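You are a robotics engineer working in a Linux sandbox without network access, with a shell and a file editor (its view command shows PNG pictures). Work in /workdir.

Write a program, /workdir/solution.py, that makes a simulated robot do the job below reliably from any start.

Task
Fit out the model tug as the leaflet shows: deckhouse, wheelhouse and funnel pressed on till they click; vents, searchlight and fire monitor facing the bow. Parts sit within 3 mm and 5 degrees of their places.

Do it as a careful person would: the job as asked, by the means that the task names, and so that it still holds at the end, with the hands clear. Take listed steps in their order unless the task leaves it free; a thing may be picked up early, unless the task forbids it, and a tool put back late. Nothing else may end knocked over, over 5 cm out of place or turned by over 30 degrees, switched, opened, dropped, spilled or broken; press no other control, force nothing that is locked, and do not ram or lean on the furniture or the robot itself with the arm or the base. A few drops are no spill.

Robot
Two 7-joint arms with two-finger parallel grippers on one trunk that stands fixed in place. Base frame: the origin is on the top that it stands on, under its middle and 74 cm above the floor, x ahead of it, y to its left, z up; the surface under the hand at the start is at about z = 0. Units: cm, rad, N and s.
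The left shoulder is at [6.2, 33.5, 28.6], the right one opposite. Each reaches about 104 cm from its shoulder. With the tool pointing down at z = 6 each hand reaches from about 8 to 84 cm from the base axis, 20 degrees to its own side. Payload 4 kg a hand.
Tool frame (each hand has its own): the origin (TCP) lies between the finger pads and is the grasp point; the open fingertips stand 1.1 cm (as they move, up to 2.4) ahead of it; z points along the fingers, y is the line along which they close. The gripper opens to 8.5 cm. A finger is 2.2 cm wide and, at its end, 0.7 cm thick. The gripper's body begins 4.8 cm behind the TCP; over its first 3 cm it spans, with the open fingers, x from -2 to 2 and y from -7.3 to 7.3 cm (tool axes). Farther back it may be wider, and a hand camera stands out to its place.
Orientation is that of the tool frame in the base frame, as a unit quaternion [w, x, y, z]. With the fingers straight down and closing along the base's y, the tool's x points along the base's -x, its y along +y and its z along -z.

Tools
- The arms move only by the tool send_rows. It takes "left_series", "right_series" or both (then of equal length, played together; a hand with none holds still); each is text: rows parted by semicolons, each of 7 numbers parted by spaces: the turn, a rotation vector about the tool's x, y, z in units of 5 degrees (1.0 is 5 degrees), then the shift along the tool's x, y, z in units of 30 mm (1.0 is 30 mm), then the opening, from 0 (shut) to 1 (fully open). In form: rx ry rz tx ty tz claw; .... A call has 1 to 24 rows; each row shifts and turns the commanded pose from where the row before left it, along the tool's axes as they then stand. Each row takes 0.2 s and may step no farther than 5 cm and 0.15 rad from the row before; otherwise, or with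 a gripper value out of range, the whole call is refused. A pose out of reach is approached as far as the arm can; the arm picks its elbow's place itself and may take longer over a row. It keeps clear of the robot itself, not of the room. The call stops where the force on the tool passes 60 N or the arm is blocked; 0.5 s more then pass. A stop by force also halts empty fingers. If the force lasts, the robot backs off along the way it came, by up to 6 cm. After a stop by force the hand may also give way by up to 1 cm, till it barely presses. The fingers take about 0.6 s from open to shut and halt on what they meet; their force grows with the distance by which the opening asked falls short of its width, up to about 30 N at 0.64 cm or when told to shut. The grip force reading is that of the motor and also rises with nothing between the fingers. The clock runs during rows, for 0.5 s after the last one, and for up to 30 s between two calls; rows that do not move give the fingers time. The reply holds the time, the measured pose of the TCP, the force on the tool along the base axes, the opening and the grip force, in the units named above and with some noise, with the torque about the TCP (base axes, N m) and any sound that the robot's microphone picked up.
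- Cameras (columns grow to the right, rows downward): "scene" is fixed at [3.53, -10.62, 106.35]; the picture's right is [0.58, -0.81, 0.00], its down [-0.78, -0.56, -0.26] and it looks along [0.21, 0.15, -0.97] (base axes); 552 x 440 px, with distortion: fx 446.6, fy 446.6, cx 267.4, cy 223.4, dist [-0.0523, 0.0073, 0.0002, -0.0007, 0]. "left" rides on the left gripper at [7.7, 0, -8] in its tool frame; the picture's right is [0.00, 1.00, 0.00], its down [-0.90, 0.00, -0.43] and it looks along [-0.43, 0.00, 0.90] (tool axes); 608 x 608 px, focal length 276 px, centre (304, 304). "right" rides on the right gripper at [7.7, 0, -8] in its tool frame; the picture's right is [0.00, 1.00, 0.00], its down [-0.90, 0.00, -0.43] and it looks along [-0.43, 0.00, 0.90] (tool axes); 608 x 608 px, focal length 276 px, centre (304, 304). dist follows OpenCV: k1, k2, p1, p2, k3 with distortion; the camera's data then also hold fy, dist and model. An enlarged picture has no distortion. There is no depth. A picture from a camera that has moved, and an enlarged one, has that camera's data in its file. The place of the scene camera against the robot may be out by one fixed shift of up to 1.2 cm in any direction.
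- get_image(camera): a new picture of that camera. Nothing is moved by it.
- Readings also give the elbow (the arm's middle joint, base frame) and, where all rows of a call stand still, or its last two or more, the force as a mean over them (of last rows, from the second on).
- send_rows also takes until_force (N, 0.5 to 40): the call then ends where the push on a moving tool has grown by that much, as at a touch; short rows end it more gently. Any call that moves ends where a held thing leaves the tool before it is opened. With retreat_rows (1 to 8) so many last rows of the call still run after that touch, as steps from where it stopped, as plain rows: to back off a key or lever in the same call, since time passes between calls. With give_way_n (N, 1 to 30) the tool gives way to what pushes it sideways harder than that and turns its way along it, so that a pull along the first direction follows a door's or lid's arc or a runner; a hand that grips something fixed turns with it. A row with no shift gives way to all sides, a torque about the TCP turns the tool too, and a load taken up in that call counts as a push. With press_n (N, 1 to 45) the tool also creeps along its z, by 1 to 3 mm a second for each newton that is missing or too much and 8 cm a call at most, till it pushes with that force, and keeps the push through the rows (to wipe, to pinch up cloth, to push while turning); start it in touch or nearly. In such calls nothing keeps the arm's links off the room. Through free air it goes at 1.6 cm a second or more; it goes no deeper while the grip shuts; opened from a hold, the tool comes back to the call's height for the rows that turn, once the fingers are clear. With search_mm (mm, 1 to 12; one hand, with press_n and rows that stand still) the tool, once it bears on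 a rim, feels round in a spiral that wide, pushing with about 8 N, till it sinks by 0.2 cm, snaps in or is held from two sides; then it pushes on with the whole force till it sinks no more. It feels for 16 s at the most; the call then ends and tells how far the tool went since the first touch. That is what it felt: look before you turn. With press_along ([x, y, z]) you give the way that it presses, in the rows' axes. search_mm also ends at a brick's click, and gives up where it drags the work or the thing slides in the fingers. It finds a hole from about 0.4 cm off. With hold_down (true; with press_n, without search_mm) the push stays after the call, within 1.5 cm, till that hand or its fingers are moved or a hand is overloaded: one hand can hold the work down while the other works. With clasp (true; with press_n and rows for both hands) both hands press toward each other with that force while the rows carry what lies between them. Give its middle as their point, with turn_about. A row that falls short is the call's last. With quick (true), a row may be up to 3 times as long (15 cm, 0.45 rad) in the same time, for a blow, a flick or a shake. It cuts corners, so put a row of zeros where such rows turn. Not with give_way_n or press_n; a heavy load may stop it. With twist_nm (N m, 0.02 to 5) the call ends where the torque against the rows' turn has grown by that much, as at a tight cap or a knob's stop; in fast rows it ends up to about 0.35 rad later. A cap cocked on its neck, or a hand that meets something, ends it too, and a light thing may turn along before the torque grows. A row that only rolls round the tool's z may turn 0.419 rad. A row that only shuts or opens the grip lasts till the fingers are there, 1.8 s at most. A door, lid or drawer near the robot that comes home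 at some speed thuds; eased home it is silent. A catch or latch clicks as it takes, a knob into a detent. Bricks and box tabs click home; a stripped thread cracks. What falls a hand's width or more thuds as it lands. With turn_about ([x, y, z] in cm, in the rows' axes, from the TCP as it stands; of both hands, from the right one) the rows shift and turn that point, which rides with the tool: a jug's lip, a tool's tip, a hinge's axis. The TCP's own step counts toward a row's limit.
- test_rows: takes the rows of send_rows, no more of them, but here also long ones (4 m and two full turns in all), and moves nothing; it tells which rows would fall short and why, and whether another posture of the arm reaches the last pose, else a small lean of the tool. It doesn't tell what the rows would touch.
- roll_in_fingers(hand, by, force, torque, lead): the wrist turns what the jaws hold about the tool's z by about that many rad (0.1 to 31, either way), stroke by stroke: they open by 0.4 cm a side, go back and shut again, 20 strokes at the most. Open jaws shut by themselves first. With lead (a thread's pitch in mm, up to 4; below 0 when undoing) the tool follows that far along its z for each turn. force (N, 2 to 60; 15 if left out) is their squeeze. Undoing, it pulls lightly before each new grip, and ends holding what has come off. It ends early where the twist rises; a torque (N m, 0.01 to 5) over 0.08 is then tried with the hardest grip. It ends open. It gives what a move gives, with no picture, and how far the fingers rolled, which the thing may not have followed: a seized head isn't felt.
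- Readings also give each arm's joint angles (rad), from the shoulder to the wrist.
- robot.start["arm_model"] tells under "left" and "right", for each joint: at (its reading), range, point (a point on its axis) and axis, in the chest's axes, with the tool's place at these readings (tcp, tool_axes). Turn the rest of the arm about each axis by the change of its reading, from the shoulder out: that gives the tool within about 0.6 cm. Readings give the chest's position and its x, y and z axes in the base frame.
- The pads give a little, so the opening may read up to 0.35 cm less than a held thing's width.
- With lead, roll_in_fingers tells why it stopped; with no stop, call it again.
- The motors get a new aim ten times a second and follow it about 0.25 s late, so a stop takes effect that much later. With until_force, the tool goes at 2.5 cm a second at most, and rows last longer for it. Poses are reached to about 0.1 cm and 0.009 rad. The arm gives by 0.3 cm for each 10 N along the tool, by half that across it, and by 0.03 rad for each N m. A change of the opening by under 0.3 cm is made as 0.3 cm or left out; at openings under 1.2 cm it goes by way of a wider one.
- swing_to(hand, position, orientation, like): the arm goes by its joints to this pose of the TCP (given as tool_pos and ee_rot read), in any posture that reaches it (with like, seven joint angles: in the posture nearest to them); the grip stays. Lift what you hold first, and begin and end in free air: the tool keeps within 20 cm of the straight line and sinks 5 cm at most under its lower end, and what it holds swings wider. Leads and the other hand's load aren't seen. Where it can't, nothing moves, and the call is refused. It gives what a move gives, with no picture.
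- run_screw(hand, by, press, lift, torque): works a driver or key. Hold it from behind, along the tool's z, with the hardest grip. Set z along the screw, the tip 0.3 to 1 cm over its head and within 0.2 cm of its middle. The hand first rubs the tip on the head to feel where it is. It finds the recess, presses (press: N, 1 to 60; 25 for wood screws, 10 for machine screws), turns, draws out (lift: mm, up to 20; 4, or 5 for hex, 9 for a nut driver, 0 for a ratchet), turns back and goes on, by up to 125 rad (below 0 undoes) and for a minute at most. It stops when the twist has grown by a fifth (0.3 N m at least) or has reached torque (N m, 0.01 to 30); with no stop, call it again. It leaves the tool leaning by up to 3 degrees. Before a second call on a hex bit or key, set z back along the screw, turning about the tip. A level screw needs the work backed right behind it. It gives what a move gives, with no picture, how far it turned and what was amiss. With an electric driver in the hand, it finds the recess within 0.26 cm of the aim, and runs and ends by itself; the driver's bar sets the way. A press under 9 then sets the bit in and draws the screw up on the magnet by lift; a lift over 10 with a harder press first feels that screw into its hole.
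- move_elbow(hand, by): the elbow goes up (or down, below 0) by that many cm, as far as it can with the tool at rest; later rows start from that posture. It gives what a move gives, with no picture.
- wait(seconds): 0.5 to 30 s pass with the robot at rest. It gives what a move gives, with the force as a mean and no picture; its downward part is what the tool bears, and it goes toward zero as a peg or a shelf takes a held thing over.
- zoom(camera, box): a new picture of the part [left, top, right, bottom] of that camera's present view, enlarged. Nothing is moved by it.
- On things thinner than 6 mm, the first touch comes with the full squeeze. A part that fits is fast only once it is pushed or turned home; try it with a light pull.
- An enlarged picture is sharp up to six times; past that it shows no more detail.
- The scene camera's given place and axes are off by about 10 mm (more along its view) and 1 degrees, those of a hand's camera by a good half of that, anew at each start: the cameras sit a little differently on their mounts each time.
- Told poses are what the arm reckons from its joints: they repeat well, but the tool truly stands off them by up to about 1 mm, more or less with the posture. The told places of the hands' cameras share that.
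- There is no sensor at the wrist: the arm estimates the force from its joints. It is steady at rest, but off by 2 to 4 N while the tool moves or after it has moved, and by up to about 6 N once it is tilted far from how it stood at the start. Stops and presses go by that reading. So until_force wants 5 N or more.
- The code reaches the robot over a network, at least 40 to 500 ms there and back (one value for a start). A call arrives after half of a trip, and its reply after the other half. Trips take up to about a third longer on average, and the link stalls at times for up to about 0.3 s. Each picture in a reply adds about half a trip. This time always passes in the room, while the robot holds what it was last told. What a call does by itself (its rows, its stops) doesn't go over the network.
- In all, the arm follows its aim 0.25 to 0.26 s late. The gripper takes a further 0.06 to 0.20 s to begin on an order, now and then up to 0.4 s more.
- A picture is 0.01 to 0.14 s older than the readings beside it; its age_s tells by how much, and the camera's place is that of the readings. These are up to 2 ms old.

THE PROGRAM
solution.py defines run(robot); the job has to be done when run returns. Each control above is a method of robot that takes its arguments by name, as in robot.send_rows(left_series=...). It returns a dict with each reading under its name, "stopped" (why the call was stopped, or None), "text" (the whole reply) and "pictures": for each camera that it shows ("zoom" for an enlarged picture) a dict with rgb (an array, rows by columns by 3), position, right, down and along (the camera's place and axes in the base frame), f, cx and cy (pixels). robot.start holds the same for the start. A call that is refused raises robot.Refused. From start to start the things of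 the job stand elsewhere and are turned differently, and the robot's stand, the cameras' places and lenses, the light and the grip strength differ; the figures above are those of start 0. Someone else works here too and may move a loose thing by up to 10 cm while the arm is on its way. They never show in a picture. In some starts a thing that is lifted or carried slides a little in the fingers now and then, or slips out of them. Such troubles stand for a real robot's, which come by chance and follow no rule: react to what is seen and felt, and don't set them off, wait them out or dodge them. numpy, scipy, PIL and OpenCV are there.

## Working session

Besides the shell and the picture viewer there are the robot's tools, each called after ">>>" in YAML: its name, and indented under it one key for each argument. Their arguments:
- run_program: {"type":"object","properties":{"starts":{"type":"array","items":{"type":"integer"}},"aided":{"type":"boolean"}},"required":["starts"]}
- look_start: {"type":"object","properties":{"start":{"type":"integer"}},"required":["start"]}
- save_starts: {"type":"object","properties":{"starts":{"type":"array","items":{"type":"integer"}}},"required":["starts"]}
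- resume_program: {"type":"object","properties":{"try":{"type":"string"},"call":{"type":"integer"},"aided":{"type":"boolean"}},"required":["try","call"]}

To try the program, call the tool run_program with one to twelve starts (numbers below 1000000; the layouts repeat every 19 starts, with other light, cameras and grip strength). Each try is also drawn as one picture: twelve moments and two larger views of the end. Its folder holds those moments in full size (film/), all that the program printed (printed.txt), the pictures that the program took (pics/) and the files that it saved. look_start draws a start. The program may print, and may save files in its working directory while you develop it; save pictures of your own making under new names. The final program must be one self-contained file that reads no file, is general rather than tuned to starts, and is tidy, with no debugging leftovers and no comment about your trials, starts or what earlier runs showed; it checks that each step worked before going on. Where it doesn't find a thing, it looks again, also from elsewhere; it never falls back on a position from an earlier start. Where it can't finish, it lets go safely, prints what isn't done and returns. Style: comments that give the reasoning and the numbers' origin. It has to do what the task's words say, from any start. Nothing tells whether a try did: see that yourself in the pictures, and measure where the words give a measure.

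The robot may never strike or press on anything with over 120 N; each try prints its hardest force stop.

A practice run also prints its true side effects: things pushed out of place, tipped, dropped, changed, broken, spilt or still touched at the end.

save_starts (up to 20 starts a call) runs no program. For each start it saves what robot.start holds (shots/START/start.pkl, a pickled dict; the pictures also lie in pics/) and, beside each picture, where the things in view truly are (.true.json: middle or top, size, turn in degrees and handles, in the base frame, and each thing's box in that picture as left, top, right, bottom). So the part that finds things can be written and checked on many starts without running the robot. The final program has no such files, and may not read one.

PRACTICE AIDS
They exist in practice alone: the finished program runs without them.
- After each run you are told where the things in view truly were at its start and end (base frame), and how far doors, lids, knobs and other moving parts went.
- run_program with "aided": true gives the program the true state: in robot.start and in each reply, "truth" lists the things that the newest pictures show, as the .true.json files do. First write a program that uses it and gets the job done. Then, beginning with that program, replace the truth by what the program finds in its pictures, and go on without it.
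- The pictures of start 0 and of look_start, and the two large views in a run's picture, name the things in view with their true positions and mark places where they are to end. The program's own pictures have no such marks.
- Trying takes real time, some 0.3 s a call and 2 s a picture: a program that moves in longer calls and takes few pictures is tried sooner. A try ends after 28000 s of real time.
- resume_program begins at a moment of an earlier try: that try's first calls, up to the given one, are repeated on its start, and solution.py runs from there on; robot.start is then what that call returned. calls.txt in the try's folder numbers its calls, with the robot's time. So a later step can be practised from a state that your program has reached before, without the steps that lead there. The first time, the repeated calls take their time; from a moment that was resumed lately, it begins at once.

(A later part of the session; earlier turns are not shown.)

```bash
cd /workdir/dev && ls && wc -l src/*.py && cat x_pass.py
```

```text
b1.py
base0.py
cal0.py
cal19.pkl
cal19.py
cal7.pkl
cal7b.pkl
cams.pkl
col.pkl
col.py
dif.py
draw.py
e1.py
e2.py
e3.py
e4.py
e5.py
ed.py
f1.py
f2.py
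furn.pkl
g1.py
g2.py
i1.py
i2.py
joint.py
lg
m1.py
meas.py
mk.py
models.txt
models0.txt
models_head.txt
mont.py
old_70_job.txt
opt.py
opt2.py
opt7.py
p1.py
p2.py
p3.py
p4.py
p5.py
p6.py
p7.py
q1.py
q2.py
q3.py
q4.py
rv.py
s1.py
s2.py
src
st.py
sv.py
t1.py
t2.py
t3.py
th.py
tools.py
w1.py
x_again.py
x_debug.py
x_exp.py
x_fault.py
x_pass.py
x_pivot.py
x_probe.py
x_room.py
x_survey.py
x_topple.py
x_tw.py
y1.py
   266 src/10_geometry.py
   180 src/20_models.py
    52 src/25_robot.py
   175 src/30_view.py
   245 src/40_search.py
   206 src/50_arm.py
   162 src/55_kit.py
   372 src/60_plan.py
   265 src/70_scout.py
   384 src/80_job.py
  2307 total
def confirm(self,part):
    spot=part.centre; (close,)=self.overlook(spot,(part.surroundings(3),0)); self.find_part(part,close,[spot],.45)
    if part.pose is None: part.lose(spot)
    return part.pose is not None
Scout.confirm=confirm
def fit_out(robot,scout):
    rng=np.random.default_rng(int(abs(robot.start['pictures']['left']['f'])*1000)); b=scout.bench
    scout.unfold()
    for arm in scout.arms: scout.get_bearings(arm)
    for i in (10,)*NPASS:
        p=b.parts[i]; line=p.name[-7:]+':'
        if time.time()-T0>TPASS: break
        try:
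            scout.locate(p); p.failures=[]; p.dead_ends=[]
            if p.pose[2,2]>.9:
                arm=scout.use(scout.arms_for(p.centre)[0])
                rows=usable(p,any_grips(p,[Y]),[Stance(rng.uniform(0,4),unit(u+1.1*Z),.9) for u in (Y,-Y)],MOST_LEAN); tg=set_downs(p,b.free_spots(scout.arms[rng.integers(3)//2],p))
                m=best_move(b,arm,p,rows,lambda u,d:[(rng.uniform(0,3),t) for c,t in tg(u,d)])
                if not m: builtins.print(line,'cannot lay'); continue
                log('LAY',p.name); Transfer(scout,m).carry_out()
            for _ in range(4):
                m=next_move(scout,p)
                if p.pose[2,2]>.9: line+=' UP'; break
                if m.final: line+=' final?'; break
                line+=f' ({lean(p.pose@m.grip.tool)/DEG:.0f},{lean(m.target@m.grip.tool)/DEG:.0f}{" pass"*bool(m.taker)})'
                try: Transfer(scout,m).carry_out()
                except (Setback,robot.Refused) as e: line+=f' [{str(e)[-48:]}]'
        except Setback as e: line+=f' [{e}]'
        builtins.print(line); log('RESULT',line)
    TRUTH.clear(); raise Setback('end')
@wrap(None,'fit_out')
def _(old,*a):
    try: old(*a)
    except Exception: log(traceback.format_exc()); raise
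def print(*a):
    log('!!',*a)
    if 'real' in a[0] or 'Stopped' in a[0]: builtins.print(*a)
def verdict(r): pass
NPASS,TPASS=2,600
```

```bash
cd /workdir/dev && cat src/80_job.py
```

```text
# ---------------------------------------------------------------- handling a part

ON_PEG = 0.4  # a part that stays this far over its seat stands on top of a peg: they are 0.6 to 0.85 cm tall
OVER_PEGS = 1.0


class Transfer:
    """One move: a part is taken, and then fitted or set down."""

    def __init__(self, scout, move):
        self.scout, self.bench, self.move = scout, scout.bench, move
        self.arm, self.part, self.grip = move.arm, move.part, move.grip

    def carry_out(self):
        origin, target = self.part.pose, self.move.target
        seat = inv(self.bench.hull.pose) @ target
        try:
            origin = self.take()
            if self.move.final and norm((origin - target)[:3, 3]) < 0.25 and origin[2, 2] > 0.999:
                self.turn_on_peg(seat)
                return
            self.go_to(shift(LIFT * Z) @ self.carried(), 5)
            self.check_grip(self.look())
            if self.move.final:
                self.fit_on(seat)
            elif self.move.taker:
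                self.pass_on()
            else:
                self.set_down(origin)
        except Exception:
            self.part.failures.append(origin @ self.move.grip.tool)
            if self.holds():
                self.put_back(origin)
            raise

    def take(self):
        """Close the fingers on the part, after a last look. Gives the pose in which it lay."""
        arm, part, grip = self.arm, self.part, self.grip
        back = standoff(part, grip)
        ready = backed(part.pose @ grip.tool, back)
        wide, narrow = (round(min(grip.width + spare, FULLY_OPEN), 1) for spare in (3, self.move.spare))
        arm.opening = wide if gap(gripper(wide), ready, self.bench.things(part)) > 0.3 else narrow  # wide fingers hide less
        self.scout.travel(arm, ready)
        view = arm.look(part.surroundings(0.5))
        self.bench.stage([view], part)
        pose = settle_level(part.shape, [view], part.pose, 0.2, 1.5 * DEG, [0.35, 0.2, 0.1])
        evidence = support(part.shape, [view], pose)
        if evidence.shown < 0.3:
            pose = part.pose
        elif evidence.outline < 0.4:  # colours do not tell here, in the hand's shadow
            raise Setback(f"the {part.name} does not lie as it did")
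        part.pose, tool = pose, pose @ grip.tool
        arm.opening = narrow
        arm.go([backed(tool, back - 0.5)], rest=2)
        if arm.go([backed(tool, 0.3)], 2.5, until_force=8):
            arm.go([tool], 2.5, 1, until_force=8)
        if arm.distance(tool) < 0.25:
            arm.trim(tool, 0.07)
            arm.grip(0)
        if abs(arm.width - grip.width) > 0.4:
            self.let_go(self.move.spare)
            raise Setback(f"the fingers did not get hold of the {part.name}")
        # The closing fingers centre the part; across them it stays where it was.
        self.grip = grip._replace(tool=grip.tool @ shift((inv(tool) @ arm.pose)[:3, 3] * (1, 0, 1)))
        return pose

    def holds(self):
        return self.arm.opening == 0 and self.arm.width > 0.12

    def carried(self):
        return self.arm.pose @ inv(self.grip.tool)

    def check_hold(self):
        if not self.holds():
            self.part.lose(self.arm.pose[:3, 3])
            raise Setback(f"the {self.part.name} slipped out of the fingers")

    def go_to(self, pose, speed):
        """Move the part straight to a pose."""
        done = self.arm.go([pose @ self.grip.tool], speed, 1)
        self.check_hold()
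        if not done:
            raise Setback(f"the {self.part.name} was stopped on its way")

    def carry_to(self, pose, floor):
        """Move the part over everything to a pose."""
        ways = routes(self.arm, self.arm.pose, pose @ self.grip.tool, self.bench.skyline(floor, self.part),
                      load_points(self.part, self.grip))
        try:
            if not self.arm.follow(ways, 14):
                raise Setback(f"the {self.arm.side} arm finds no way with the {self.part.name}")
        finally:
            self.check_hold()

    def look(self, *more_points):
        """A view of the part in the fingers, and of the 2 cm below it into which it may have slid."""
        self.part.pose = self.carried()
        points = self.part.surroundings(0.5)
        return self.arm.look(np.vstack([points, points - 2 * Z, *more_points]))

    def check_grip(self, view):
        """See whether the part has slid between the pads, and if so where it is now.

        One view tells little about distance. So a small shift is taken for an error of the grip,
        which is sideways, and a larger one for a slide, which goes down unless the view is against that.
        """
        part, tool = self.part, view.hand[1]
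        self.bench.stage([view], part)
        expected, pinch = tool @ inv(self.grip.tool), apply(tool, (fingertip(self.grip.width) - 0.6) * Z)
        across = tool[:3, 1]
        ways = np.array([unit(np.cross(across, Z)), across, -Z])

        def slid(x):  # sideways, across the pads, down, pitch between the pads, and roll about its own axis
            return shift(x[:3] @ ways) @ about(pinch, turn(across * x[3])) @ expected @ turn(Z * x[4])

        def best_fit(starts, spread):
            fits = [start + fit([(part.shape, view)], lambda x: [inv(view.camera) @ slid(start + x)], spread, [0.3, 0.2, 0.1, 0.06])
                    for start in starts]
            return max(((support(part.shape, [view], slid(x)).outline, tuple(x)) for x in fits))

        still, sliding = np.zeros((1, 5)), [0.01, 0.05, 0.4, 6 * DEG, 8 * DEG if part.rolls else 1e-4]
        outline, x = best_fit(still, [0.1, 0.1, 1e-3, 1e-4, 1e-4])
        shifted = abs(x[0]) > 0.12
        if shifted or outline < max(0.62, best_fit(still, sliding)[0] - 0.12):
            rolls = (0, -0.35, 0.35) if part.rolls else [0]
            found = best_fit(grid([0], [0], (0, 0.4, 0.8), (0, -0.2, 0.2), rolls), sliding)
            if found[0] < 0.62:
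                starts = grid((0, -0.5, 0.5), [0], np.arange(0, 2.6, 0.5), (0, -0.25, 0.25), [0])
                found = max(found, best_fit(starts, [0.2, *sliding[1:]]))
            if found[0] > outline + (-0.06 if shifted and found[1][2] > 0.1 else 0.1):
                print(f"The {part.name} has slid in the fingers.")
                outline, x = found
        if outline < 0.36:
            raise Setback(f"the {part.name} is not in the fingers as it should be")
        part.pose, self.grip = slid(x), self.grip._replace(tool=inv(slid(x)) @ tool)

    def let_go(self, spare):
        self.arm.grip(max(self.grip.width, self.arm.width * self.holds()) + spare)
        self.arm.go([backed(self.arm.pose, standoff(self.part, self.grip))], 4)

    def lay(self, target):
        """Lower the part until it touches, and leave it there."""
        for force in (5, 8):  # an early stop may be no more than an error of the force
            if (self.carried() - target)[2, 3] > 0.3:
                self.arm.go([shift(height * Z) @ target @ self.grip.tool for height in (1, -0.4)], 1, until_force=force)
        self.let_go(SET_FREE)
        self.part.pose = target

    def set_down(self, origin):
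        """Leave the part as planned or, if it has slid too far for that, on the side on which it lay."""
        ups = self.move.target[2, :3], origin[2, :3]
        first = leaving_place(self.bench, self.move._replace(grip=self.grip), ups)
        self.carry_to(shift(2 * Z) @ first, LIFT)
        self.check_grip(self.look())
        target = leaving_place(self.bench, self.move._replace(grip=self.grip, target=first), ups)
        if unlikeness(first, target) > 0.3:
            self.carry_to(shift(2 * Z) @ target, LIFT)
        self.lay(target)

    def hold_still(self):
        self.bench.waiting_hand = Thing("hand", gripper(round(self.grip.width, 1)), self.arm.pose)

    def pass_on(self):
        """Hold the part out, and have the other hand take it."""
        self.carry_to(self.move.target @ self.move.grip.tool @ inv(self.grip.tool), LIFT)
        self.check_grip(self.look())
        self.hold_still()
        try:
            TakeOver(self, plan_take_over(self.bench, self.move.taker, self.part)).carry_out()
        finally:
            self.bench.waiting_hand.pose = None

    def put_back(self, origin):
        """Leave the part where it came from, or failing that on whatever is beneath it."""
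        if not has_way_out(self.arm, self.part, self.grip, origin):  # it has turned in the fingers: they go back to where they were
            origin = origin @ self.move.grip.tool @ inv(self.grip.tool)
        try:
            self.go_to(shift(LIFT * Z) @ self.carried(), 5)
            self.carry_to(shift(LIFT * Z) @ origin, LIFT)
            self.lay(origin)
        finally:
            if self.holds():
                self.lay(shift(-self.carried()[2, 3] * Z) @ self.carried())

    def take_aim(self, seat):
        """Look at the part and its seat together, so that the camera's errors cancel. Gives the seat's pose."""
        bench = self.bench
        target = bench.hull.pose @ seat
        view = self.look(apply(target, self.part.shape.corners), target[:3, 3] + box(3.5, 3.5, 0))
        self.check_grip(view)
        if not self.scout.see_ship([view], target[:3, 3]):
            raise ShipMoved("the ship is not where it was")
        return bench.hull.pose @ seat

    def fit_on(self, seat):
        arm, part, bench = self.arm, self.part, self.bench
        floor, clicks = bench.ship_top() + 1, arm.clicks
        hover = shift((floor - seat[2, 3]) * Z)  # over all of the ship, in case that has been moved
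        for _ in range(2):
            self.carry_to(hover @ bench.hull.pose @ seat, floor)
            target = self.take_aim(seat)
            self.go_to(shift(self.leeway(target) + (OVER_PEGS + 0.3) * Z) @ target, 4)
            target = self.take_aim(seat)
            if self.thread(target):
                break
            self.go_to(shift((floor - self.carried()[2, 3]) * Z) @ self.carried(), 4)
        else:
            raise ShipMoved(f"the {part.name} does not find its pegs")
        if part.clicks:
            self.press_till_click(clicks)
        self.leave_aboard(seat)
        if part.clicks and arm.clicks == clicks:  # the pads slid along it: push on its top instead
            arm.grip(0)
            clear = arm.pose
            arm.go([target @ self.grip.tool], 1.5, until_force=6)
            self.press_till_click(clicks)
            arm.go([clear], 4)
        if part.clicks and arm.clicks == clicks:
            part.flaw = "was not heard to click"

    def turn_on_peg(self, seat):
        """A part that sits on its peg but faces the wrong way need not come off."""
        spin = turn_between(self.part.pose, self.move.target)[2]
        self.arm.go([about(self.part.pose[:3, 3], turn(Z * spin)) @ self.arm.pose], 4, 1)
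        self.leave_aboard(seat)

    def leave_aboard(self, seat):
        part = self.part
        part.pose, part.aboard = self.bench.hull.pose @ seat, seat
        opened = gripper(round(self.grip.width + LET_GO, 1))
        cramped = gap(opened, part.pose @ self.grip.tool, self.bench.things(part)) < 0
        self.let_go(0.75 * LET_GO if cramped else LET_GO)

    def leeway(self, target):
        """The step aside that keeps part and hand farthest from their neighbours on the way down to the pegs."""
        others, hand = self.bench.things(self.part), gripper(round(self.grip.width, 1))
        if gap(hand, target @ self.grip.tool, others) < 0 or not self.arm.has_room(target @ self.grip.tool):
            raise Setback(f"the {self.part.name} cannot be fitted as the fingers hold it now")

        def room(aside):
            pose = shift(aside + 1.5 * Z) @ target
            return gap(hand, pose @ self.grip.tool, others, gap(self.part.body, pose, others, 0.4))

        return max(0.25 * grid((0, -1, 1), (0, -1, 1), [0]) @ target[:3, :3].T, key=room)

    def thread(self, target):
        """Lower the part onto its pegs. Tells whether it went on."""
        arm, home = self.arm, target @ self.grip.tool
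        arm.trim(shift(OVER_PEGS * Z) @ home, 0.04)
        arm.go([shift(-0.3 * Z) @ home], 0.6, until_force=6)
        self.check_hold()
        arm.press_down(10, 5)  # the pegs' cones draw it in
        if (arm.pose - home)[2, 3] > ON_PEG:
            arm.press_down(10, 2, search_mm=3)
        self.check_hold()
        return (arm.pose - home)[2, 3] < ON_PEG

    def press_till_click(self, clicks):
        """Push fits take up to 24 N, and the force is told to within 6 N."""
        for force in (30, 40):
            if self.arm.clicks == clicks:
                self.arm.press_down(force, 10)


class TakeOver(Transfer):
    """A move that begins in the other hand."""

    def __init__(self, giver, move):
        super().__init__(giver.scout, move)
        self.giver = giver

    def take(self):
        try:
            super().take()
        except Exception:
            self.arm.go([backed(self.arm.pose, 4)], 8)
            self.scout.park(self.arm)
            raise
        self.giver.let_go(SET_FREE)
        self.giver.arm.go([backed(self.giver.arm.pose, 6)], 8)
        self.hold_still()
        self.scout.use(self.arm)
        self.bench.waiting_hand.pose = None
        return self.move.target  # it has no other place to be put back in


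# ---------------------------------------------------------------- the job

MOST_TURN = 3 * DEG  # of the 5 degrees allowed: two views tell a turn to within 2
MOST_MOVES = 16  # for one part: four at the most if all goes well
MOST_ROUNDS = 4  # of setting parts right, since that may in turn disturb a neighbour


def inspect(scout, part):
    """Look at a fitted part. One that is not well within 3 mm and 5 degrees of its place counts as loose again."""
    views, bench = scout.visit_ship(part), scout.bench
    seated = bench.hull.pose @ part.aboard

    def settled(spin):
        return settle(part.shape, views, seated @ turn(Z * spin), [0.1, 0.1, 0.3, DEG, DEG, 6 * DEG], [0.4, 0.2, 0.1, 0.06])

    bench.stage(views, part)
    spins = np.arange(0, 2 * np.pi / len(part.seats), 20 * DEG) if part.rolls else [0]  # on one peg it may face any way
    pose = settled(turn_between(seated, likeliest(part.shape, views, map(settled, spins))[0])[2])
    off, turned_by = apply(pose, part.shape.centre) - part.centre, turn_between(seated, pose)
    if len(part.seats) > 2:  # round
        turned_by[2] = 0
    if not convincing(support(part.shape, views, pose), 0.4) or norm(off - 0.1 * Z) > 0.25 or norm(turned_by) > MOST_TURN:
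        if part.clicks:  # a pull on it would lift the ship
            part.flaw = "does not sit right"
        else:
            print(f"The {part.name} needs setting right.")
            part.pose, part.aboard = pose, None


def next_move(scout, part):
    """A move that brings a part on, by either arm; else one that gets it away from its neighbours."""
    bench = scout.bench
    scout.locate(part)
    for other in bench.parts:
        if other.pose is None:
            scout.locate(other)
    for arm, other_arm in itertools.permutations(sorted(scout.arms, key=lambda arm: norm(arm.shoulder - part.centre))):
        if move := plan(bench, scout.use(arm), other_arm, part):
            return move
    gaps = {other: norm(other.centre - part.centre) - other.shape.radius - part.shape.radius
            for other in bench.loose() if other is not part}
    for other in sorted((other for other in gaps if gaps[other] < 5), key=gaps.get) + [part]:
        scout.locate(other)
        if move := plan_aside(bench, scout.active, other, [other.pose[2, :3]]):
            return move
    raise Setback(f"there is no way to take the {part.name}")


def persist(robot, done, step, tries):
    """Repeat a step until it is done."""
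    for _ in range(tries):
        if not done():
            try:
                step()
            except (Setback, robot.Refused) as setback:
                print(f"Setback: {setback}.")
    if not done():
        raise Setback("too many tries")


def fit_out(robot, scout):
    def advance():
        try:
            Transfer(scout, next_move(scout, part)).carry_out()
        except ShipMoved:
            scout.find_ship()
            raise
        if part.aboard is not None:
            inspect(scout, part)

    scout.unfold()
    for arm in scout.arms:
        persist(robot, lambda: arm in scout.calibrated, lambda: scout.get_bearings(arm), 3)
    parts = scout.bench.parts
    for _ in range(MOST_ROUNDS):
        for part in parts:
            persist(robot, lambda: part.aboard is not None, advance, MOST_MOVES)
        # What only stands on its pegs may have been brushed since. The parts on the roof vouch for that.
        for part in parts:
            if not part.clicks and part.name != "roof":
                inspect(scout, part)
        if scout.bench.fitted() == parts:
            return


def run(robot):
    scout = Scout(robot)
    try:
        fit_out(robot, scout)
    except Exception as error:  # whatever it was, the part in hand has been put down
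        print(f"Stopped: {error}.")
    try:
        scout.use(None)
    except (Setback, robot.Refused) as setback:
        print(f"The hand is not parked: {setback}.")
    undone = [f"the {part.name} {part.flaw or 'is not in its place'}" for part in scout.bench.parts
              if part.flaw or part.aboard is None]
    print(f"Not done: {'; '.join(undone)}." if undone else "The tug is fitted out.")
```

```bash
cd /workdir/dev && tail -5 ../solution.py && cat src/60_plan.py
```

```text
def print(*a):
    log('!!',*a)
    if 'real' in a[0] or 'Stopped' in a[0]: builtins.print(*a)
def verdict(r): pass
NPASS,TPASS=2,600
# ---------------------------------------------------------------- choosing a grip and a way

Grip = namedtuple("Grip", "cost tool width")  # tool: the tool's pose in the part's frame
Stance = namedtuple("Stance", "cost up most_drop")  # up: the part's direction that points up as it is let go
# spare: how much wider than the part the fingers come; final: the target is its seat; taker: the arm that takes it over there
Move = namedtuple("Move", "arm part grip spare target final taker", defaults=[None])
SLIGHT, LET_GO, SET_FREE = 0.2, 0.6, 1.6  # how much the fingers open to leave a part: at the least, aboard, and on the table
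LIFT = 3.5  # straight up, off any peg or edge, before a part is carried away
EMPTY_FLOOR = 13  # an empty hand travels above the tallest part, wherever that may stand
MOST_LEAN = 58 * DEG  # from upright; beyond that the hand's body comes near the table
LEAST_ROOM = 0.06  # between the fingers and a neighbour: the vents leave little more
LEAST_DROOP = 0.12  # an upright hand at the table has 0.2 at the least
FLIPS = (np.eye(4), turn(Z * np.pi))  # a grip is the same with the hand turned round


def lean(tool):
    return float(np.arccos(np.clip(-tool[2, 2], -1, 1)))


def heading(tool):
    """Where the camera's side of the hand points, once the hand is set upright."""
    x = (tip_onto(tool[:3, 2], -Z) @ tool)[:3, 0]
    return np.arctan2(x[1], x[0])


def unlikeness(first, second):
    """How far apart two poses are: 1 is some 30 degrees or 5 cm."""
    return norm((first - second) * (1.4, 1.4, 1.4, 0.2))


def upright_tool(position, way):
    return shift(position) @ turn(Z * (way + np.pi)) @ DOWN


def backed(tool, distance):
    return tool @ shift(-distance * Z)


def standoff(part, grip):
    """How far the tool has to back off until its fingertips are clear of the part."""
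    return fingertip(grip.width) - apply(inv(grip.tool), part.shape.corners)[:, 2].min() + 1.0


def routes(arm, start, end, skyline, points):
    """Ways from pose to pose that keep some points of the tool frame above the skyline.

    They go round the arm's foot. The first turns the hand the way that its last joint allows, the second the other way.
    """
    (r0, a0), (r1, a1) = ((np.hypot(x, y), np.arctan2(y, x)) for x, y, _ in (pose[:3, 3] - arm.shoulder for pose in (start, end)))
    first = heading(start)
    spin = wrapped(heading(end) - a1) - wrapped(first - a0) + a1 - a0
    # Where the way bulges out under the shelf, it keeps the wrist below that.
    ceiling = 26 if max(r0, r1) * np.cos(np.clip(0, *sorted((a0, a1)))) > 29 else 99
    for spin in (spin, spin - np.copysign(2 * np.pi, spin)):
        count = int(max(norm(end[:3, 3] - start[:3, 3]) / 3, abs(spin) / 0.25, angle(start[:3, 2], end[:3, 2]) / 0.1)) + 2
        poses = []
        for share in np.linspace(0, 1, count):
            radius, around = r0 + share * (r1 - r0), a0 + share * (a1 - a0)
            blend = start + share * (end - start)
            position = (*(arm.shoulder[:2] + radius * np.array([np.cos(around), np.sin(around)])), min(blend[2, 3], ceiling))
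            poses.append(shift(position) @ tip_onto(-Z, unit(blend[:3, 2])) @ upright_tool(0, first + share * spin))
        clouds = [apply(pose, points) for pose in poses]
        lifts = np.array([max((skyline[Bench.cells(cloud)] - cloud[:, 2]).max(), 0) for cloud in clouds])
        lifts = np.maximum(lifts, [next((lift for lift in range(0, 12, 2) if arm.droop(shift(lift * Z) @ pose) > 0.3), 12)
                                   for pose in poses])
        # It is up one step early, and climbs by no more than 3 cm a step.
        apart = np.abs(np.subtract.outer(np.arange(count), np.arange(count)))
        lifts = (lifts - 3 * np.maximum(apart - 1, 0)).max(1)
        poses = [shift(lift * Z) @ pose for lift, pose in zip(lifts, poses)]
        if lifts.max() < 30 and all(arm.has_room(pose) for pose in poses[1:]):
            yield poses + [end]


def clearance(part, grip, up, spare=0):
    """How far the hand stays over what a part lies on, when that direction of the part points up."""
    lowest = (gripper(round(grip.width + spare, 1)).corners @ (up @ grip.tool[:3, :3])).min()
    return lowest + grip.tool[:3, 3] @ up - (part.shape.corners @ up).min()


def shortfall(part, grip, up):
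    """From what height a part has to drop, because a fingertip would meet the floor before it does."""
    return max(0.12 - min(clearance(part, grip, up, spare) for spare in (0, SET_FREE)), 0)


def grips_from_above(part, holds):
    """The grips, by some of its holds, with which a part can be put on its foot."""
    for axis, height, reach, cost in holds:
        for pitch in DEG * np.arange(-32, 33, 8):
            pinch = frame(np.cross(axis, -Z), axis, -Z, height * Z) @ turn(Y * pitch)
            x, y, z = apply(inv(pinch), part.body.cloud).T
            for depth, aside in grid(np.linspace(reach, 0.3, 2 + int(reach / 0.6)), (0, -0.4, 0.4, -0.8, 0.8)):
                held = y[(abs(x - aside) < PAD_HALF_WIDTH) & (z < depth) & (z > depth - PAD_LENGTH)]
                width = np.ptp(held)
                tool = pinch @ shift((aside, held.min() + width / 2, depth - fingertip(width)))
                for flip in FLIPS:
                    yield Grip(cost + 0.5 * abs(pitch) + 1 - depth / reach + abs(aside), tool @ flip, width)


def any_grips(part, closings):
    """The grips, closing along one of some directions, at which the pads meet a part squarely at opposite places."""
    every = len(part.body.skin) // 3000 + 1
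    skin, normals, up = part.body.skin[::every], part.body.skin_normals[::every], part.pose[2, :3]
    for closing in (closing for closing in closings if abs(closing @ up) < 0.75):
        level, facing = unit(np.cross(up, closing)), normals @ closing
        for pitch in DEG * np.arange(-56, 57, 8):
            pinch = frame(level, closing, np.cross(level, closing), skin.mean(0)) @ turn(Y * pitch)
            x, y, z = (points := apply(inv(pinch), skin)).T
            # The deepest grips leave the pads' lower corner 0.12 cm over what the part lies on.
            rise, height = up @ pinch[:3, :3], (skin.mean(0) - part.shape.corners) @ up
            depths = np.linspace(z.min() + 0.4, z.max() + 0.3, 6 + int(np.ptp(z)))
            places = {(aside, min(depth, (0.12 - height.max() - aside * rise[0] + PAD_HALF_WIDTH * abs(rise[0])) / rise[2]))
                      for aside, depth in grid(np.linspace(x.min() - 0.6, x.max() + 0.6, 25), depths)}
            for aside, depth in sorted(places):
                inset = np.minimum(PAD_HALF_WIDTH - abs(x - aside), depth - z)
                between_pads = (inset > -0.08) & (z > depth - PAD_LENGTH)
                if not between_pads.any():
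                    continue
                low, high = y[between_pads].min(), y[between_pads].max()
                sides = [between_pads & (inset > 0.15) & side
                         for side in ((y < low + 0.08) & (facing < -0.85), (y > high - 0.08) & (facing > 0.85))]
                if not (sides[0].any() and sides[1].any() and 0.45 < high - low < 7):
                    continue
                tool = pinch @ shift((aside, (low + high) / 2, depth - fingertip(high - low)))
                first, second = (points[side][::side.sum() // 40 + 1, ::2] for side in sides)
                skew = cdist(first, second).min() / (high - low)
                if skew < 0.3:
                    # Best are deep grips on faces that lie flat against the pads, near the part's middle.
                    cost = sum(5 * (1 - abs(facing[side]).max()) + np.interp(inset[side].max(), (0.15, 0.32, 0.7), (1.6, 0.4, 0))
                               for side in sides)
                    cost += 3 * skew + 0.2 * norm(first.mean(0)) + 0.3 / (high - low)
                    for flip in FLIPS:
                        yield Grip(cost, tool @ flip, high - low)


def square_closings(part):
    """The part's own axes; and, since a round one may lie on any side, the level direction across it."""
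    up = part.pose[2, :3]
    return [X, Y, Z] + ([unit(np.cross(Z, up))] if part.rolls and abs(up[2]) < 0.9 else [])


def oblique_closings(part):
    return [apply(turn(Z * way) @ turn(Y * slope), X) @ part.pose[:3, :3]
            for way, slope in DEG * grid(range(0, 180, 15), (0, -18, 18))]


def elbow_room(part, grip, pose, spare, others):
    """How near, up to 0.6 cm, the hand comes to other things as it takes or leaves a part there.

    It comes from above and goes that way, and a mast's yard may reach over it.
    """
    tool, shut, opened = pose @ grip.tool, gripper(round(grip.width, 1)), gripper(round(grip.width + spare, 1))
    stages = [(opened, backed(tool, back)) for back in (0, 1, 2.2)]
    for hand, low in ((shut, tool), (opened, backed(tool, standoff(part, grip)))):
        stages += [(hand, shift(lift * Z) @ low) for lift in (0, 1.5, 3.5, 5.5)]
    least = gap(hand_body(), tool, others, 1.25) - 0.65  # behind the fingers the hand's shape is known less well
    for hand, where in stages:
        if least > LEAST_ROOM:
            least = gap(hand, where, others, least)
    return least


def tightness(part, grip, pose, spare, others):
    """A cost for taking or leaving a part there; None if the hand would brush other things or the part itself."""
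    room = elbow_room(part, grip, pose, spare, others)
    tool, opened, itself = pose @ grip.tool, gripper(round(grip.width + spare, 1)), [Thing(part.name, part.body, pose)]
    if (room <= LEAST_ROOM or gap(hand_body(), tool, itself) < 0.7
            or any(gap(opened, backed(tool, back), itself, 0.1) < 0.04 for back in (0, 1, 2.2))):
        return None
    return 0.12 / room - 0.2


def has_way_out(arm, part, grip, pose):
    """Whether the arm has room to hold a part there, to lift it, and to back off from it."""
    tool = pose @ grip.tool
    poses = (tool, backed(tool, standoff(part, grip)), shift(LIFT * Z) @ tool)
    return all(map(arm.has_room, poses)) and min(map(arm.droop, poses)) > LEAST_DROOP


def pickup(bench, arm, part, grip):
    """A cost for taking a part by a grip, and the spare opening that there is room for; None if it cannot be done."""
    if has_way_out(arm, part, grip, part.pose):
        for spare, extra in ((1.5, 0), (0.9, 0.4), (0.5, 1.2)):
            cost = tightness(part, grip, part.pose, spare, bench.things(part))
            if cost is not None:
                return cost + extra, spare
    return None


def release(move, others):
    """A cost for leaving a part at its target; None if it cannot be done. On a seat, a slight opening has to do if need be."""
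    for spare, extra in ((LET_GO, 0), (SLIGHT, 1)) if move.final else ((SET_FREE, 0),):
        cost = tightness(move.part, move.grip, move.target, spare, others)
        if cost is not None:
            return (cost + extra) * move.final
    return None


def load_points(part, grip):
    return np.vstack([gripper(round(grip.width, 1)).cloud, apply(inv(grip.tool), part.shape.cloud[::5])])


def can_do(bench, move):
    """Whether the arm gets to the part and from there to the target, by the robot's own judgement."""
    arm, part, grip = move.arm, move.part, move.grip
    take, leave = part.pose @ grip.tool, move.target @ grip.tool
    back = standoff(part, grip)
    for there in routes(arm, arm.pose, backed(take, back), bench.skyline(EMPTY_FLOOR), gripper(FULLY_OPEN).cloud):
        if arm.reaches(thinned(there) + [take]):
            skyline = bench.skyline(bench.ship_top() + 1 if move.final else LIFT, part)
            return any(arm.reaches(thinned(there) + [take] + thinned(onward) + [backed(leave, back)])
                       for onward in routes(arm, take, leave, skyline, load_points(part, grip)))
    return False


def usable(part, grips, stances, most_lean):
    """Pair grips with stances. Gives, cheapest first, rows of cost, grip, the direction to point up, and the drop."""
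    rows = []
    for grip in grips:
        taking = lean(tool := part.pose @ grip.tool)
        if taking < MOST_LEAN and clearance(part, grip, part.pose[2, :3]) > 0.08:
            # Grips like one that failed come later.
            failures = sum(1.5 * np.exp(-unlikeness(tool, failed) ** 2) for failed in part.failures)
            for cost, up, most_drop in stances:
                leaving, drop = angle(-grip.tool[:3, 2], up), shortfall(part, grip, up)
                if leaving < most_lean and drop <= most_drop:
                    rows.append((grip.cost + cost + failures + taking ** 2 + 2 * leaving ** 2 + 4 * drop, grip, up, drop))
    return sorted(rows, key=lambda row: row[0])


def best_move(bench, arm, part, rows, targets, final=False, wanted=lambda target: True):
    """The cheapest move by one of the usable rows to one of the targets(up, drop), each a cost and a pose.

    The tests take time, so each is made only when a move has come to be the cheapest without it.
    """
    others, tried, number, asked = bench.things(part), Counter(), itertools.count(), 0
    queue = [(cost + arm.strain(part.pose @ grip.tool), next(number), "take", (grip, up, drop))
             for cost, grip, up, drop in rows if arm.has_room(part.pose @ grip.tool)]
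    heapq.heapify(queue)
    while queue and asked < 30:
        cost, _, test, item = heapq.heappop(queue)
        if test == "take":
            grip, up, drop = item
            kind = grip.tool[:3, :3].tobytes() + up.tobytes()
            fresh = final or tried[kind] < 1 and len(tried) < 12
            if fresh and (taken := pickup(bench, arm, part, grip)):
                tried[kind] += 1
                for extra, target in targets(up, drop):
                    if has_way_out(arm, part, grip, target):
                        heapq.heappush(queue, (cost + taken[0] + extra + arm.strain(target @ grip.tool), next(number), "leave",
                                               Move(arm, part, grip, taken[1], target, final)))
        elif test == "leave":
            if (extra := release(item, others)) is not None:
                heapq.heappush(queue, (cost + extra, next(number), "reach", item))
        elif wanted(item.target):
            if can_do(bench, item):
                return item
            asked += 1
    return None


def set_downs(part, spots):
    """Targets for best_move: the part at each of some spots, turned every way."""
    def targets(up, drop):
        turns = headings(12) @ tip_onto(up, Z)[:3, :3]
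        return [(0.15 * rank, pose) for rank, spot in enumerate(spots) for pose in resting(part.shape, turns, spot, [spot[2] + drop])]
    return targets


def standing_up(part):
    """The stances in which a part ends on its foot.

    A squat one need not be upright: it topples there by itself. One on a round foot would roll over
    instead, and one with a handle must not even drop, because that would land on a finger.
    """
    if part.rolls:
        return [Stance(0, Z, 0.1 if part.handle else 0.5)]
    up = part.pose[2, :3]
    shorts = DEG * np.array([10, 20, 28, 42] if 60 * DEG < angle(up, Z) < 125 * DEG else [])
    return [Stance(0, Z, 0.9)] + [Stance(8 * short, apply(turn(short * unit(np.cross(Z, up))), Z), 0.9) for short in shorts]


def within_grasp(bench, arm, part, grips, pose):
    """Whether an arm could easily take a part in some pose by one of some grips."""
    return any(has_way_out(arm, part, grip, pose) and arm.strain(pose @ grip.tool) < 0.8
               and tightness(part, grip, pose, 1.5, bench.things(part)) is not None for grip in grips)


def plan(bench, arm, other_arm, part):
    """The next move for a part: to its seat; else to stand it up; else to where, or onto a side from which, that can be done."""
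    seats = [(0, bench.hull.pose @ seat) for seat in part.seats]
    grips = sorted(grips_from_above(part, part.holds), key=lambda grip: grip.cost)
    if all(tightness(part, grip, seats[0][1], SLIGHT, bench.things(part)) is None for grip in grips):
        grips = any_grips(part, square_closings(part) + oblique_closings(part)[::3])  # later parts crowd the seat
    rows = usable(part, grips, [Stance(0, Z, 0)], part.most_lean)
    if move := best_move(bench, arm, part, rows, lambda up, drop: seats, final=True):
        return move
    up, grips = part.pose[2, :3], list(any_grips(part, square_closings(part)))
    passes = passing_grips(part, grips)
    if move := plan_pass(bench, arm, other_arm, part, passes):
        return move
    rightings = usable(part, grips, standing_up(part), MOST_LEAN)
    if move := best_move(bench, arm, part, rightings, set_downs(part, bench.free_spots(arm, part))):
        return move
    kinds = {}  # for each way that the hand can point, a grip that would do if the part lay free
    for _, grip, _, _ in passes[:50] + rightings[:200]:
        if grip.tool[:3, :3].tobytes() not in kinds and tightness(part, grip, part.pose, 1.5, []) is not None:
            kinds[grip.tool[:3, :3].tobytes()] = grip
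    if kinds:
        return plan_aside(bench, arm, part, [up], lambda pose: pose[2, 2] > 0.85 or within_grasp(bench, arm, part, kinds.values(), pose))
    return plan_aside(bench, arm, part, [up] if up[2] > 0.5 else [side for side in (X, Y, -X, -Y) if side @ up < 0.95])


def plan_aside(bench, arm, part, ups, wanted=lambda target: True):
    """A move that takes a part to a new place where there is room: upright, or else with one of some directions up."""
    def promising(target):
        return all(unlikeness(target, pose) > 1.2 for pose in part.dead_ends) and wanted(target)

    part.dead_ends.append(part.pose)
    for closings in (square_closings(part), oblique_closings(part)):
        rows = usable(part, any_grips(part, closings), standing_up(part)[:1] + [Stance(1, up, 0.7) for up in ups], MOST_LEAN)
        if move := best_move(bench, arm, part, rows, set_downs(part, bench.free_spots(arm, part)), wanted=promising):
            return move
    return None


def passing_grips(part, grips):
    """The usable grips that hold a lying part out half upright, with the pads 0.4 cm short of the fingers that are to take it."""
    if not part.handle or abs(part.pose[2, 2]) > 0.5:
        return []
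    _, height, reach, _ = part.handle
    low = [grip for grip in grips if apply(grip.tool, pads(grip.width))[:, 2].max() < height - reach - 0.4]
    return usable(part, low, [Stance(0, unit(1.2 * Z + part.pose[2, :3]), 2)], MOST_LEAN)


def handle_grips(part):
    """The square grip on the handle, with the hand either way round. A pitched one would dip towards the other hand."""
    return sorted(grips_from_above(part, [part.handle]), key=lambda grip: grip.cost)[:2]


def plan_pass(bench, arm, taker, part, rows):
    """A move that holds a part out to the other arm: low over the table and near its middle, if that can be."""
    if not rows:
        return None
    handles, spots = handle_grips(part), sorted(bench.free_spots(arm, part), key=lambda spot: abs(spot[1]))
    in_the_air = set_downs(part, [spot + height * Z for height in (LIFT, 9, 15) for spot in spots[:6]])

    def targets(up, drop):
        return [(cost, pose) for cost, pose in in_the_air(up, drop) if pose[1, 2] * taker.sign > 0.45]

    move = best_move(bench, arm, part, rows, targets, wanted=lambda pose: within_grasp(bench, taker, part, handles, pose))
    return move and move._replace(taker=taker)


def plan_take_over(bench, arm, part):
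    """The move that takes a part out of the other hand and stands it up."""
    rows = usable(part, handle_grips(part), standing_up(part), MOST_LEAN)
    move = best_move(bench, arm, part, rows, set_downs(part, bench.free_spots(arm, part)))
    if not move:
        raise Setback(f"the {arm.side} hand cannot take the {part.name} over")
    return move


def leaving_place(bench, move, ups):
    """Where to set a part down as the fingers hold it by now: as near to the move's target as the hand has room."""
    arm, part, grip = move.arm, move.part, move.grip
    targets = set_downs(part, bench.free_spots(arm, part))
    for up in (up for up in ups if angle(-grip.tool[:3, 2], up) < MOST_LEAN + 5 * DEG):
        poses = [pose for _, pose in targets(up, shortfall(part, grip, up))]
        for pose in sorted(poses, key=lambda pose: unlikeness(pose, move.target) + arm.strain(pose @ grip.tool)):
            if has_way_out(arm, part, grip, pose) and elbow_room(part, grip, pose, SET_FREE, bench.things(part)) > LEAST_ROOM:
                return pose
    raise Setback(f"there is no room to leave the {part.name}")
```

>>> run_program:
  starts: [274,275,266]
  aided: true

```text
start 274: the program ran to its end; ended at 515 s after 317 calls; force stops 0; side effects: none; picture: runs/028_start274/film.png
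truly, at the start (base frame, cm): tug hull on its plinth middle [29.0, 2.1, 3.8], turned -179.0 degrees; wheelhouse roof middle [46.4, -27.6, 1.7], turned 52.0 degrees; brass searchlight middle [39.0, -32.3, 2.1], turned 12.0 degrees; red fire monitor middle [21.6, -20.2, 0.4], turned -87.0 degrees; yellow mast middle [34.3, -21.2, 5.9], turned -75.0 degrees; cowl vent middle [37.0, 36.1, 2.5], turned -23.0 degrees; cowl vent middle [42.4, 20.3, 0.6], turned 15.0 degrees; green anchor windlass middle [34.5, -33.2, 1.9], turned 27.0 degrees; blue towing winch middle [22.9, 26.1, 2.0], turned 94.0 degrees; orange lifeboat middle [24.3, 40.5, 2.0], turned 109.0 degrees; flagstaff middle [28.6, 26.1, 3.6], turned -90.0 degrees; white deckhouse middle [46.0, 30.4, 2.5], turned 17.0 degrees; brown wheelhouse middle [42.4, -17.1, 2.4], turned 51.0 degrees; yellow funnel middle [25.0, 33.0, 3.2], turned -130.0 degrees; tug leaflet middle [59.9, -0.4, 13.3], turned -86.0 degrees; wheelhouse board middle [34.8, -25.0, 0.8], turned -90.0 degrees
truly, at the end (base frame, cm): tug hull on its plinth middle [29.0, 2.1, 3.8], turned -179.0 degrees; wheelhouse roof middle [46.4, -27.6, 1.7], turned 52.0 degrees; brass searchlight middle [39.0, -32.3, 2.1], turned 12.0 degrees; red fire monitor middle [34.1, 17.0, 1.3], turned -30.0 degrees; yellow mast middle [34.3, -21.2, 5.9], turned -75.0 degrees; cowl vent middle [37.0, 36.1, 2.5], turned -23.0 degrees; cowl vent middle [42.4, 20.3, 0.6], turned 15.0 degrees; green anchor windlass middle [34.5, -33.2, 1.9], turned 27.0 degrees; blue towing winch middle [22.9, 26.1, 2.0], turned 94.0 degrees; orange lifeboat middle [24.3, 40.5, 2.0], turned 109.0 degrees; flagstaff middle [28.6, 26.1, 3.6], turned -90.0 degrees; white deckhouse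 middle [46.0, 30.4, 2.5], turned 17.0 degrees; brown wheelhouse middle [42.4, -17.1, 2.4], turned 51.0 degrees; yellow funnel middle [25.0, 33.0, 3.2], turned -130.0 degrees; deckhouse board middle [34.8, 32.0, 0.8], turned -90.0 degrees; wheelhouse board middle [34.8, -25.0, 0.8], turned -90.0 degrees
monitor: (8,8) (8,44 pass) [the fire monitor slipped out of the fingers] (8,44 pass) UP
Stopped: end.
777s real, cpu 111, 287 MB, elbow -45, wrist 0

start 275: the program ran to its end; ended at 436 s after 297 calls; force stops 0; side effects: none; picture: runs/028_start275/film.png
truly, at the start (base frame, cm): tug hull on its plinth middle [29.6, -5.0, 3.8], turned 145.0 degrees; wheelhouse roof middle [26.9, -29.2, 1.8], turned -171.0 degrees; brass searchlight middle [30.2, -39.7, 2.1], turned -67.0 degrees; red fire monitor middle [44.7, -32.7, 2.2], turned 107.0 degrees; yellow mast middle [40.1, -33.9, 5.9], turned -32.0 degrees; cowl vent middle [36.4, 29.0, 2.5], turned -177.0 degrees; cowl vent middle [23.4, 26.4, 2.5], turned -153.0 degrees; green anchor windlass middle [30.3, -35.1, 1.9], turned 26.0 degrees; blue towing winch middle [23.8, 17.2, 2.3], turned 56.0 degrees; orange lifeboat middle [29.6, 32.9, 2.0], turned -152.0 degrees; flagstaff middle [28.3, 20.7, 3.6], turned -88.0 degrees; white deckhouse middle [41.2, 17.3, 2.5], turned -85.0 degrees; brown wheelhouse middle [38.3, -40.2, 2.4], turned 101.0 degrees; yellow funnel middle [43.0, 30.9, 3.2], turned 39.0 degrees; tug leaflet middle [61.5, 5.4, 13.3], turned -91.0 degrees; wheelhouse board middle [34.8, -31.5, 0.8], turned -89.0 degrees
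truly, at the end (base frame, cm): tug hull on its plinth middle [29.6, -5.0, 3.8], turned 145.0 degrees; wheelhouse roof middle [26.9, -29.3, 1.8], turned -171.0 degrees; brass searchlight middle [30.2, -39.7, 2.1], turned -67.0 degrees; red fire monitor middle [33.0, 24.0, 2.2], turned -28.0 degrees; yellow mast middle [40.1, -33.9, 5.9], turned -32.0 degrees; cowl vent middle [36.4, 29.0, 2.5], turned -177.0 degrees; cowl vent middle [23.4, 26.4, 2.5], turned -153.0 degrees; green anchor windlass middle [30.3, -35.1, 1.9], turned 26.0 degrees; blue towing winch middle [23.8, 17.2, 2.3], turned 56.0 degrees; orange lifeboat middle [29.6, 32.9, 2.0], turned -152.0 degrees; flagstaff middle [28.3, 20.7, 3.6], turned -88.0 degrees; white deckhouse middle [41.2, 17.3, 2.5], turned -85.0 degrees; brown wheelhouse middle [38.3, -40.2, 2.4], turned 101.0 degrees; yellow funnel middle [43.0, 30.9, 3.2], turned 39.0 degrees; blue t-shirt middle [35.9, 55.1, 3.9], its own corners (two of the hem, then the upper outer ends) [[27.8, 55.6, 0.6], [35.4, 57.4, 0.5], [37.5, 45.3, 0.5], [29.8, 62.4, 0.7]], the middle of its top edge [45.1, 49.9, 0.6], 17% lying open; wheelhouse board middle [34.8, -31.5, 0.8], turned -89.0 degrees
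monitor: (8,43 pass) [the left hand cannot take the fire monitor over] (8,43 pass) UP
Stopped: end.
731s real, cpu 118, 289 MB, elbow -50, wrist 0

start 266: the program ran to its end; ended at 442 s after 342 calls; force stops 0; side effects: none; picture: runs/028_start266/film.png
truly, at the start (base frame, cm): tug hull on its plinth middle [22.8, 0.5, 3.8], turned 6.0 degrees; wheelhouse roof middle [36.4, -39.3, 1.8], turned 180.0 degrees; red fire monitor middle [37.8, -20.0, 2.2], turned 83.0 degrees; yellow mast middle [31.9, -19.3, 5.0], turned 76.0 degrees; cowl vent middle [28.5, 36.7, 2.5], turned -46.0 degrees; cowl vent middle [18.9, 31.2, 2.5], turned -27.0 degrees; blue towing winch middle [33.2, 12.4, 1.2], turned -101.0 degrees; orange lifeboat middle [39.6, 15.7, 1.5], turned 13.0 degrees; flagstaff middle [23.6, 21.1, 3.6], turned -90.0 degrees; white deckhouse middle [37.7, 27.9, 2.5], turned 77.0 degrees; brown wheelhouse middle [26.3, -36.3, 2.4], turned -136.0 degrees; yellow funnel middle [22.1, 25.6, 3.2], turned -102.0 degrees; tug leaflet middle [57.4, -6.0, 13.3], turned -92.0 degrees; deckhouse board middle [29.8, 27.0, 0.8], turned -90.0 degrees; wheelhouse board middle [29.8, -30.0, 0.8], turned -90.0 degrees; orange t-shirt middle [53.0, 52.3, 3.9], its own corners (two of the hem, then the upper outer ends) [[55.4, 46.2, 0.5], [50.7, 51.3, 0.5], [54.0, 63.1, 0.5], [56.8, 54.7, 0.5]], the middle of its top edge [55.2, 53.9, 8.0], 17% lying open
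truly, at the end (base frame, cm): tug hull on its plinth middle [22.8, 0.5, 3.8], turned 6.0 degrees; wheelhouse roof middle [36.4, -39.3, 1.8], turned 180.0 degrees; brass searchlight middle [18.3, -19.1, 1.2], turned 98.0 degrees; red fire monitor middle [49.0, 24.1, 1.3], turned -180.0 degrees; yellow mast middle [31.9, -19.3, 5.0], turned 76.0 degrees; cowl vent middle [28.5, 36.7, 2.5], turned -46.0 degrees; cowl vent middle [18.9, 31.2, 2.5], turned -27.0 degrees; green anchor windlass middle [15.8, -24.0, 0.9], turned 14.0 degrees; blue towing winch middle [33.2, 12.4, 1.2], turned -101.0 degrees; orange lifeboat middle [39.6, 15.7, 1.5], turned 13.0 degrees; flagstaff middle [23.6, 21.1, 3.6], turned -90.0 degrees; white deckhouse middle [37.7, 27.9, 2.5], turned 77.0 degrees; brown wheelhouse middle [26.3, -36.3, 2.4], turned -136.0 degrees; yellow funnel middle [22.1, 25.6, 3.2], turned -102.0 degrees; blue t-shirt middle [30.9, 55.1, 3.9], its own corners (two of the hem, then the upper outer ends) [[22.8, 55.6, 0.6], [30.4, 57.4, 0.5], [32.5, 45.3, 0.5], [24.8, 62.4, 0.7]], the middle of its top edge [40.1, 49.9, 0.6], 17% lying open; wheelhouse board middle [29.8, -30.0, 0.8], turned -90.0 degrees
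monitor: (8,44 pass) [the left hand cannot take the fire monitor over] (8,44 pass) UP
Stopped: end.
755s real, cpu 126, 291 MB, elbow -47, wrist 0
```

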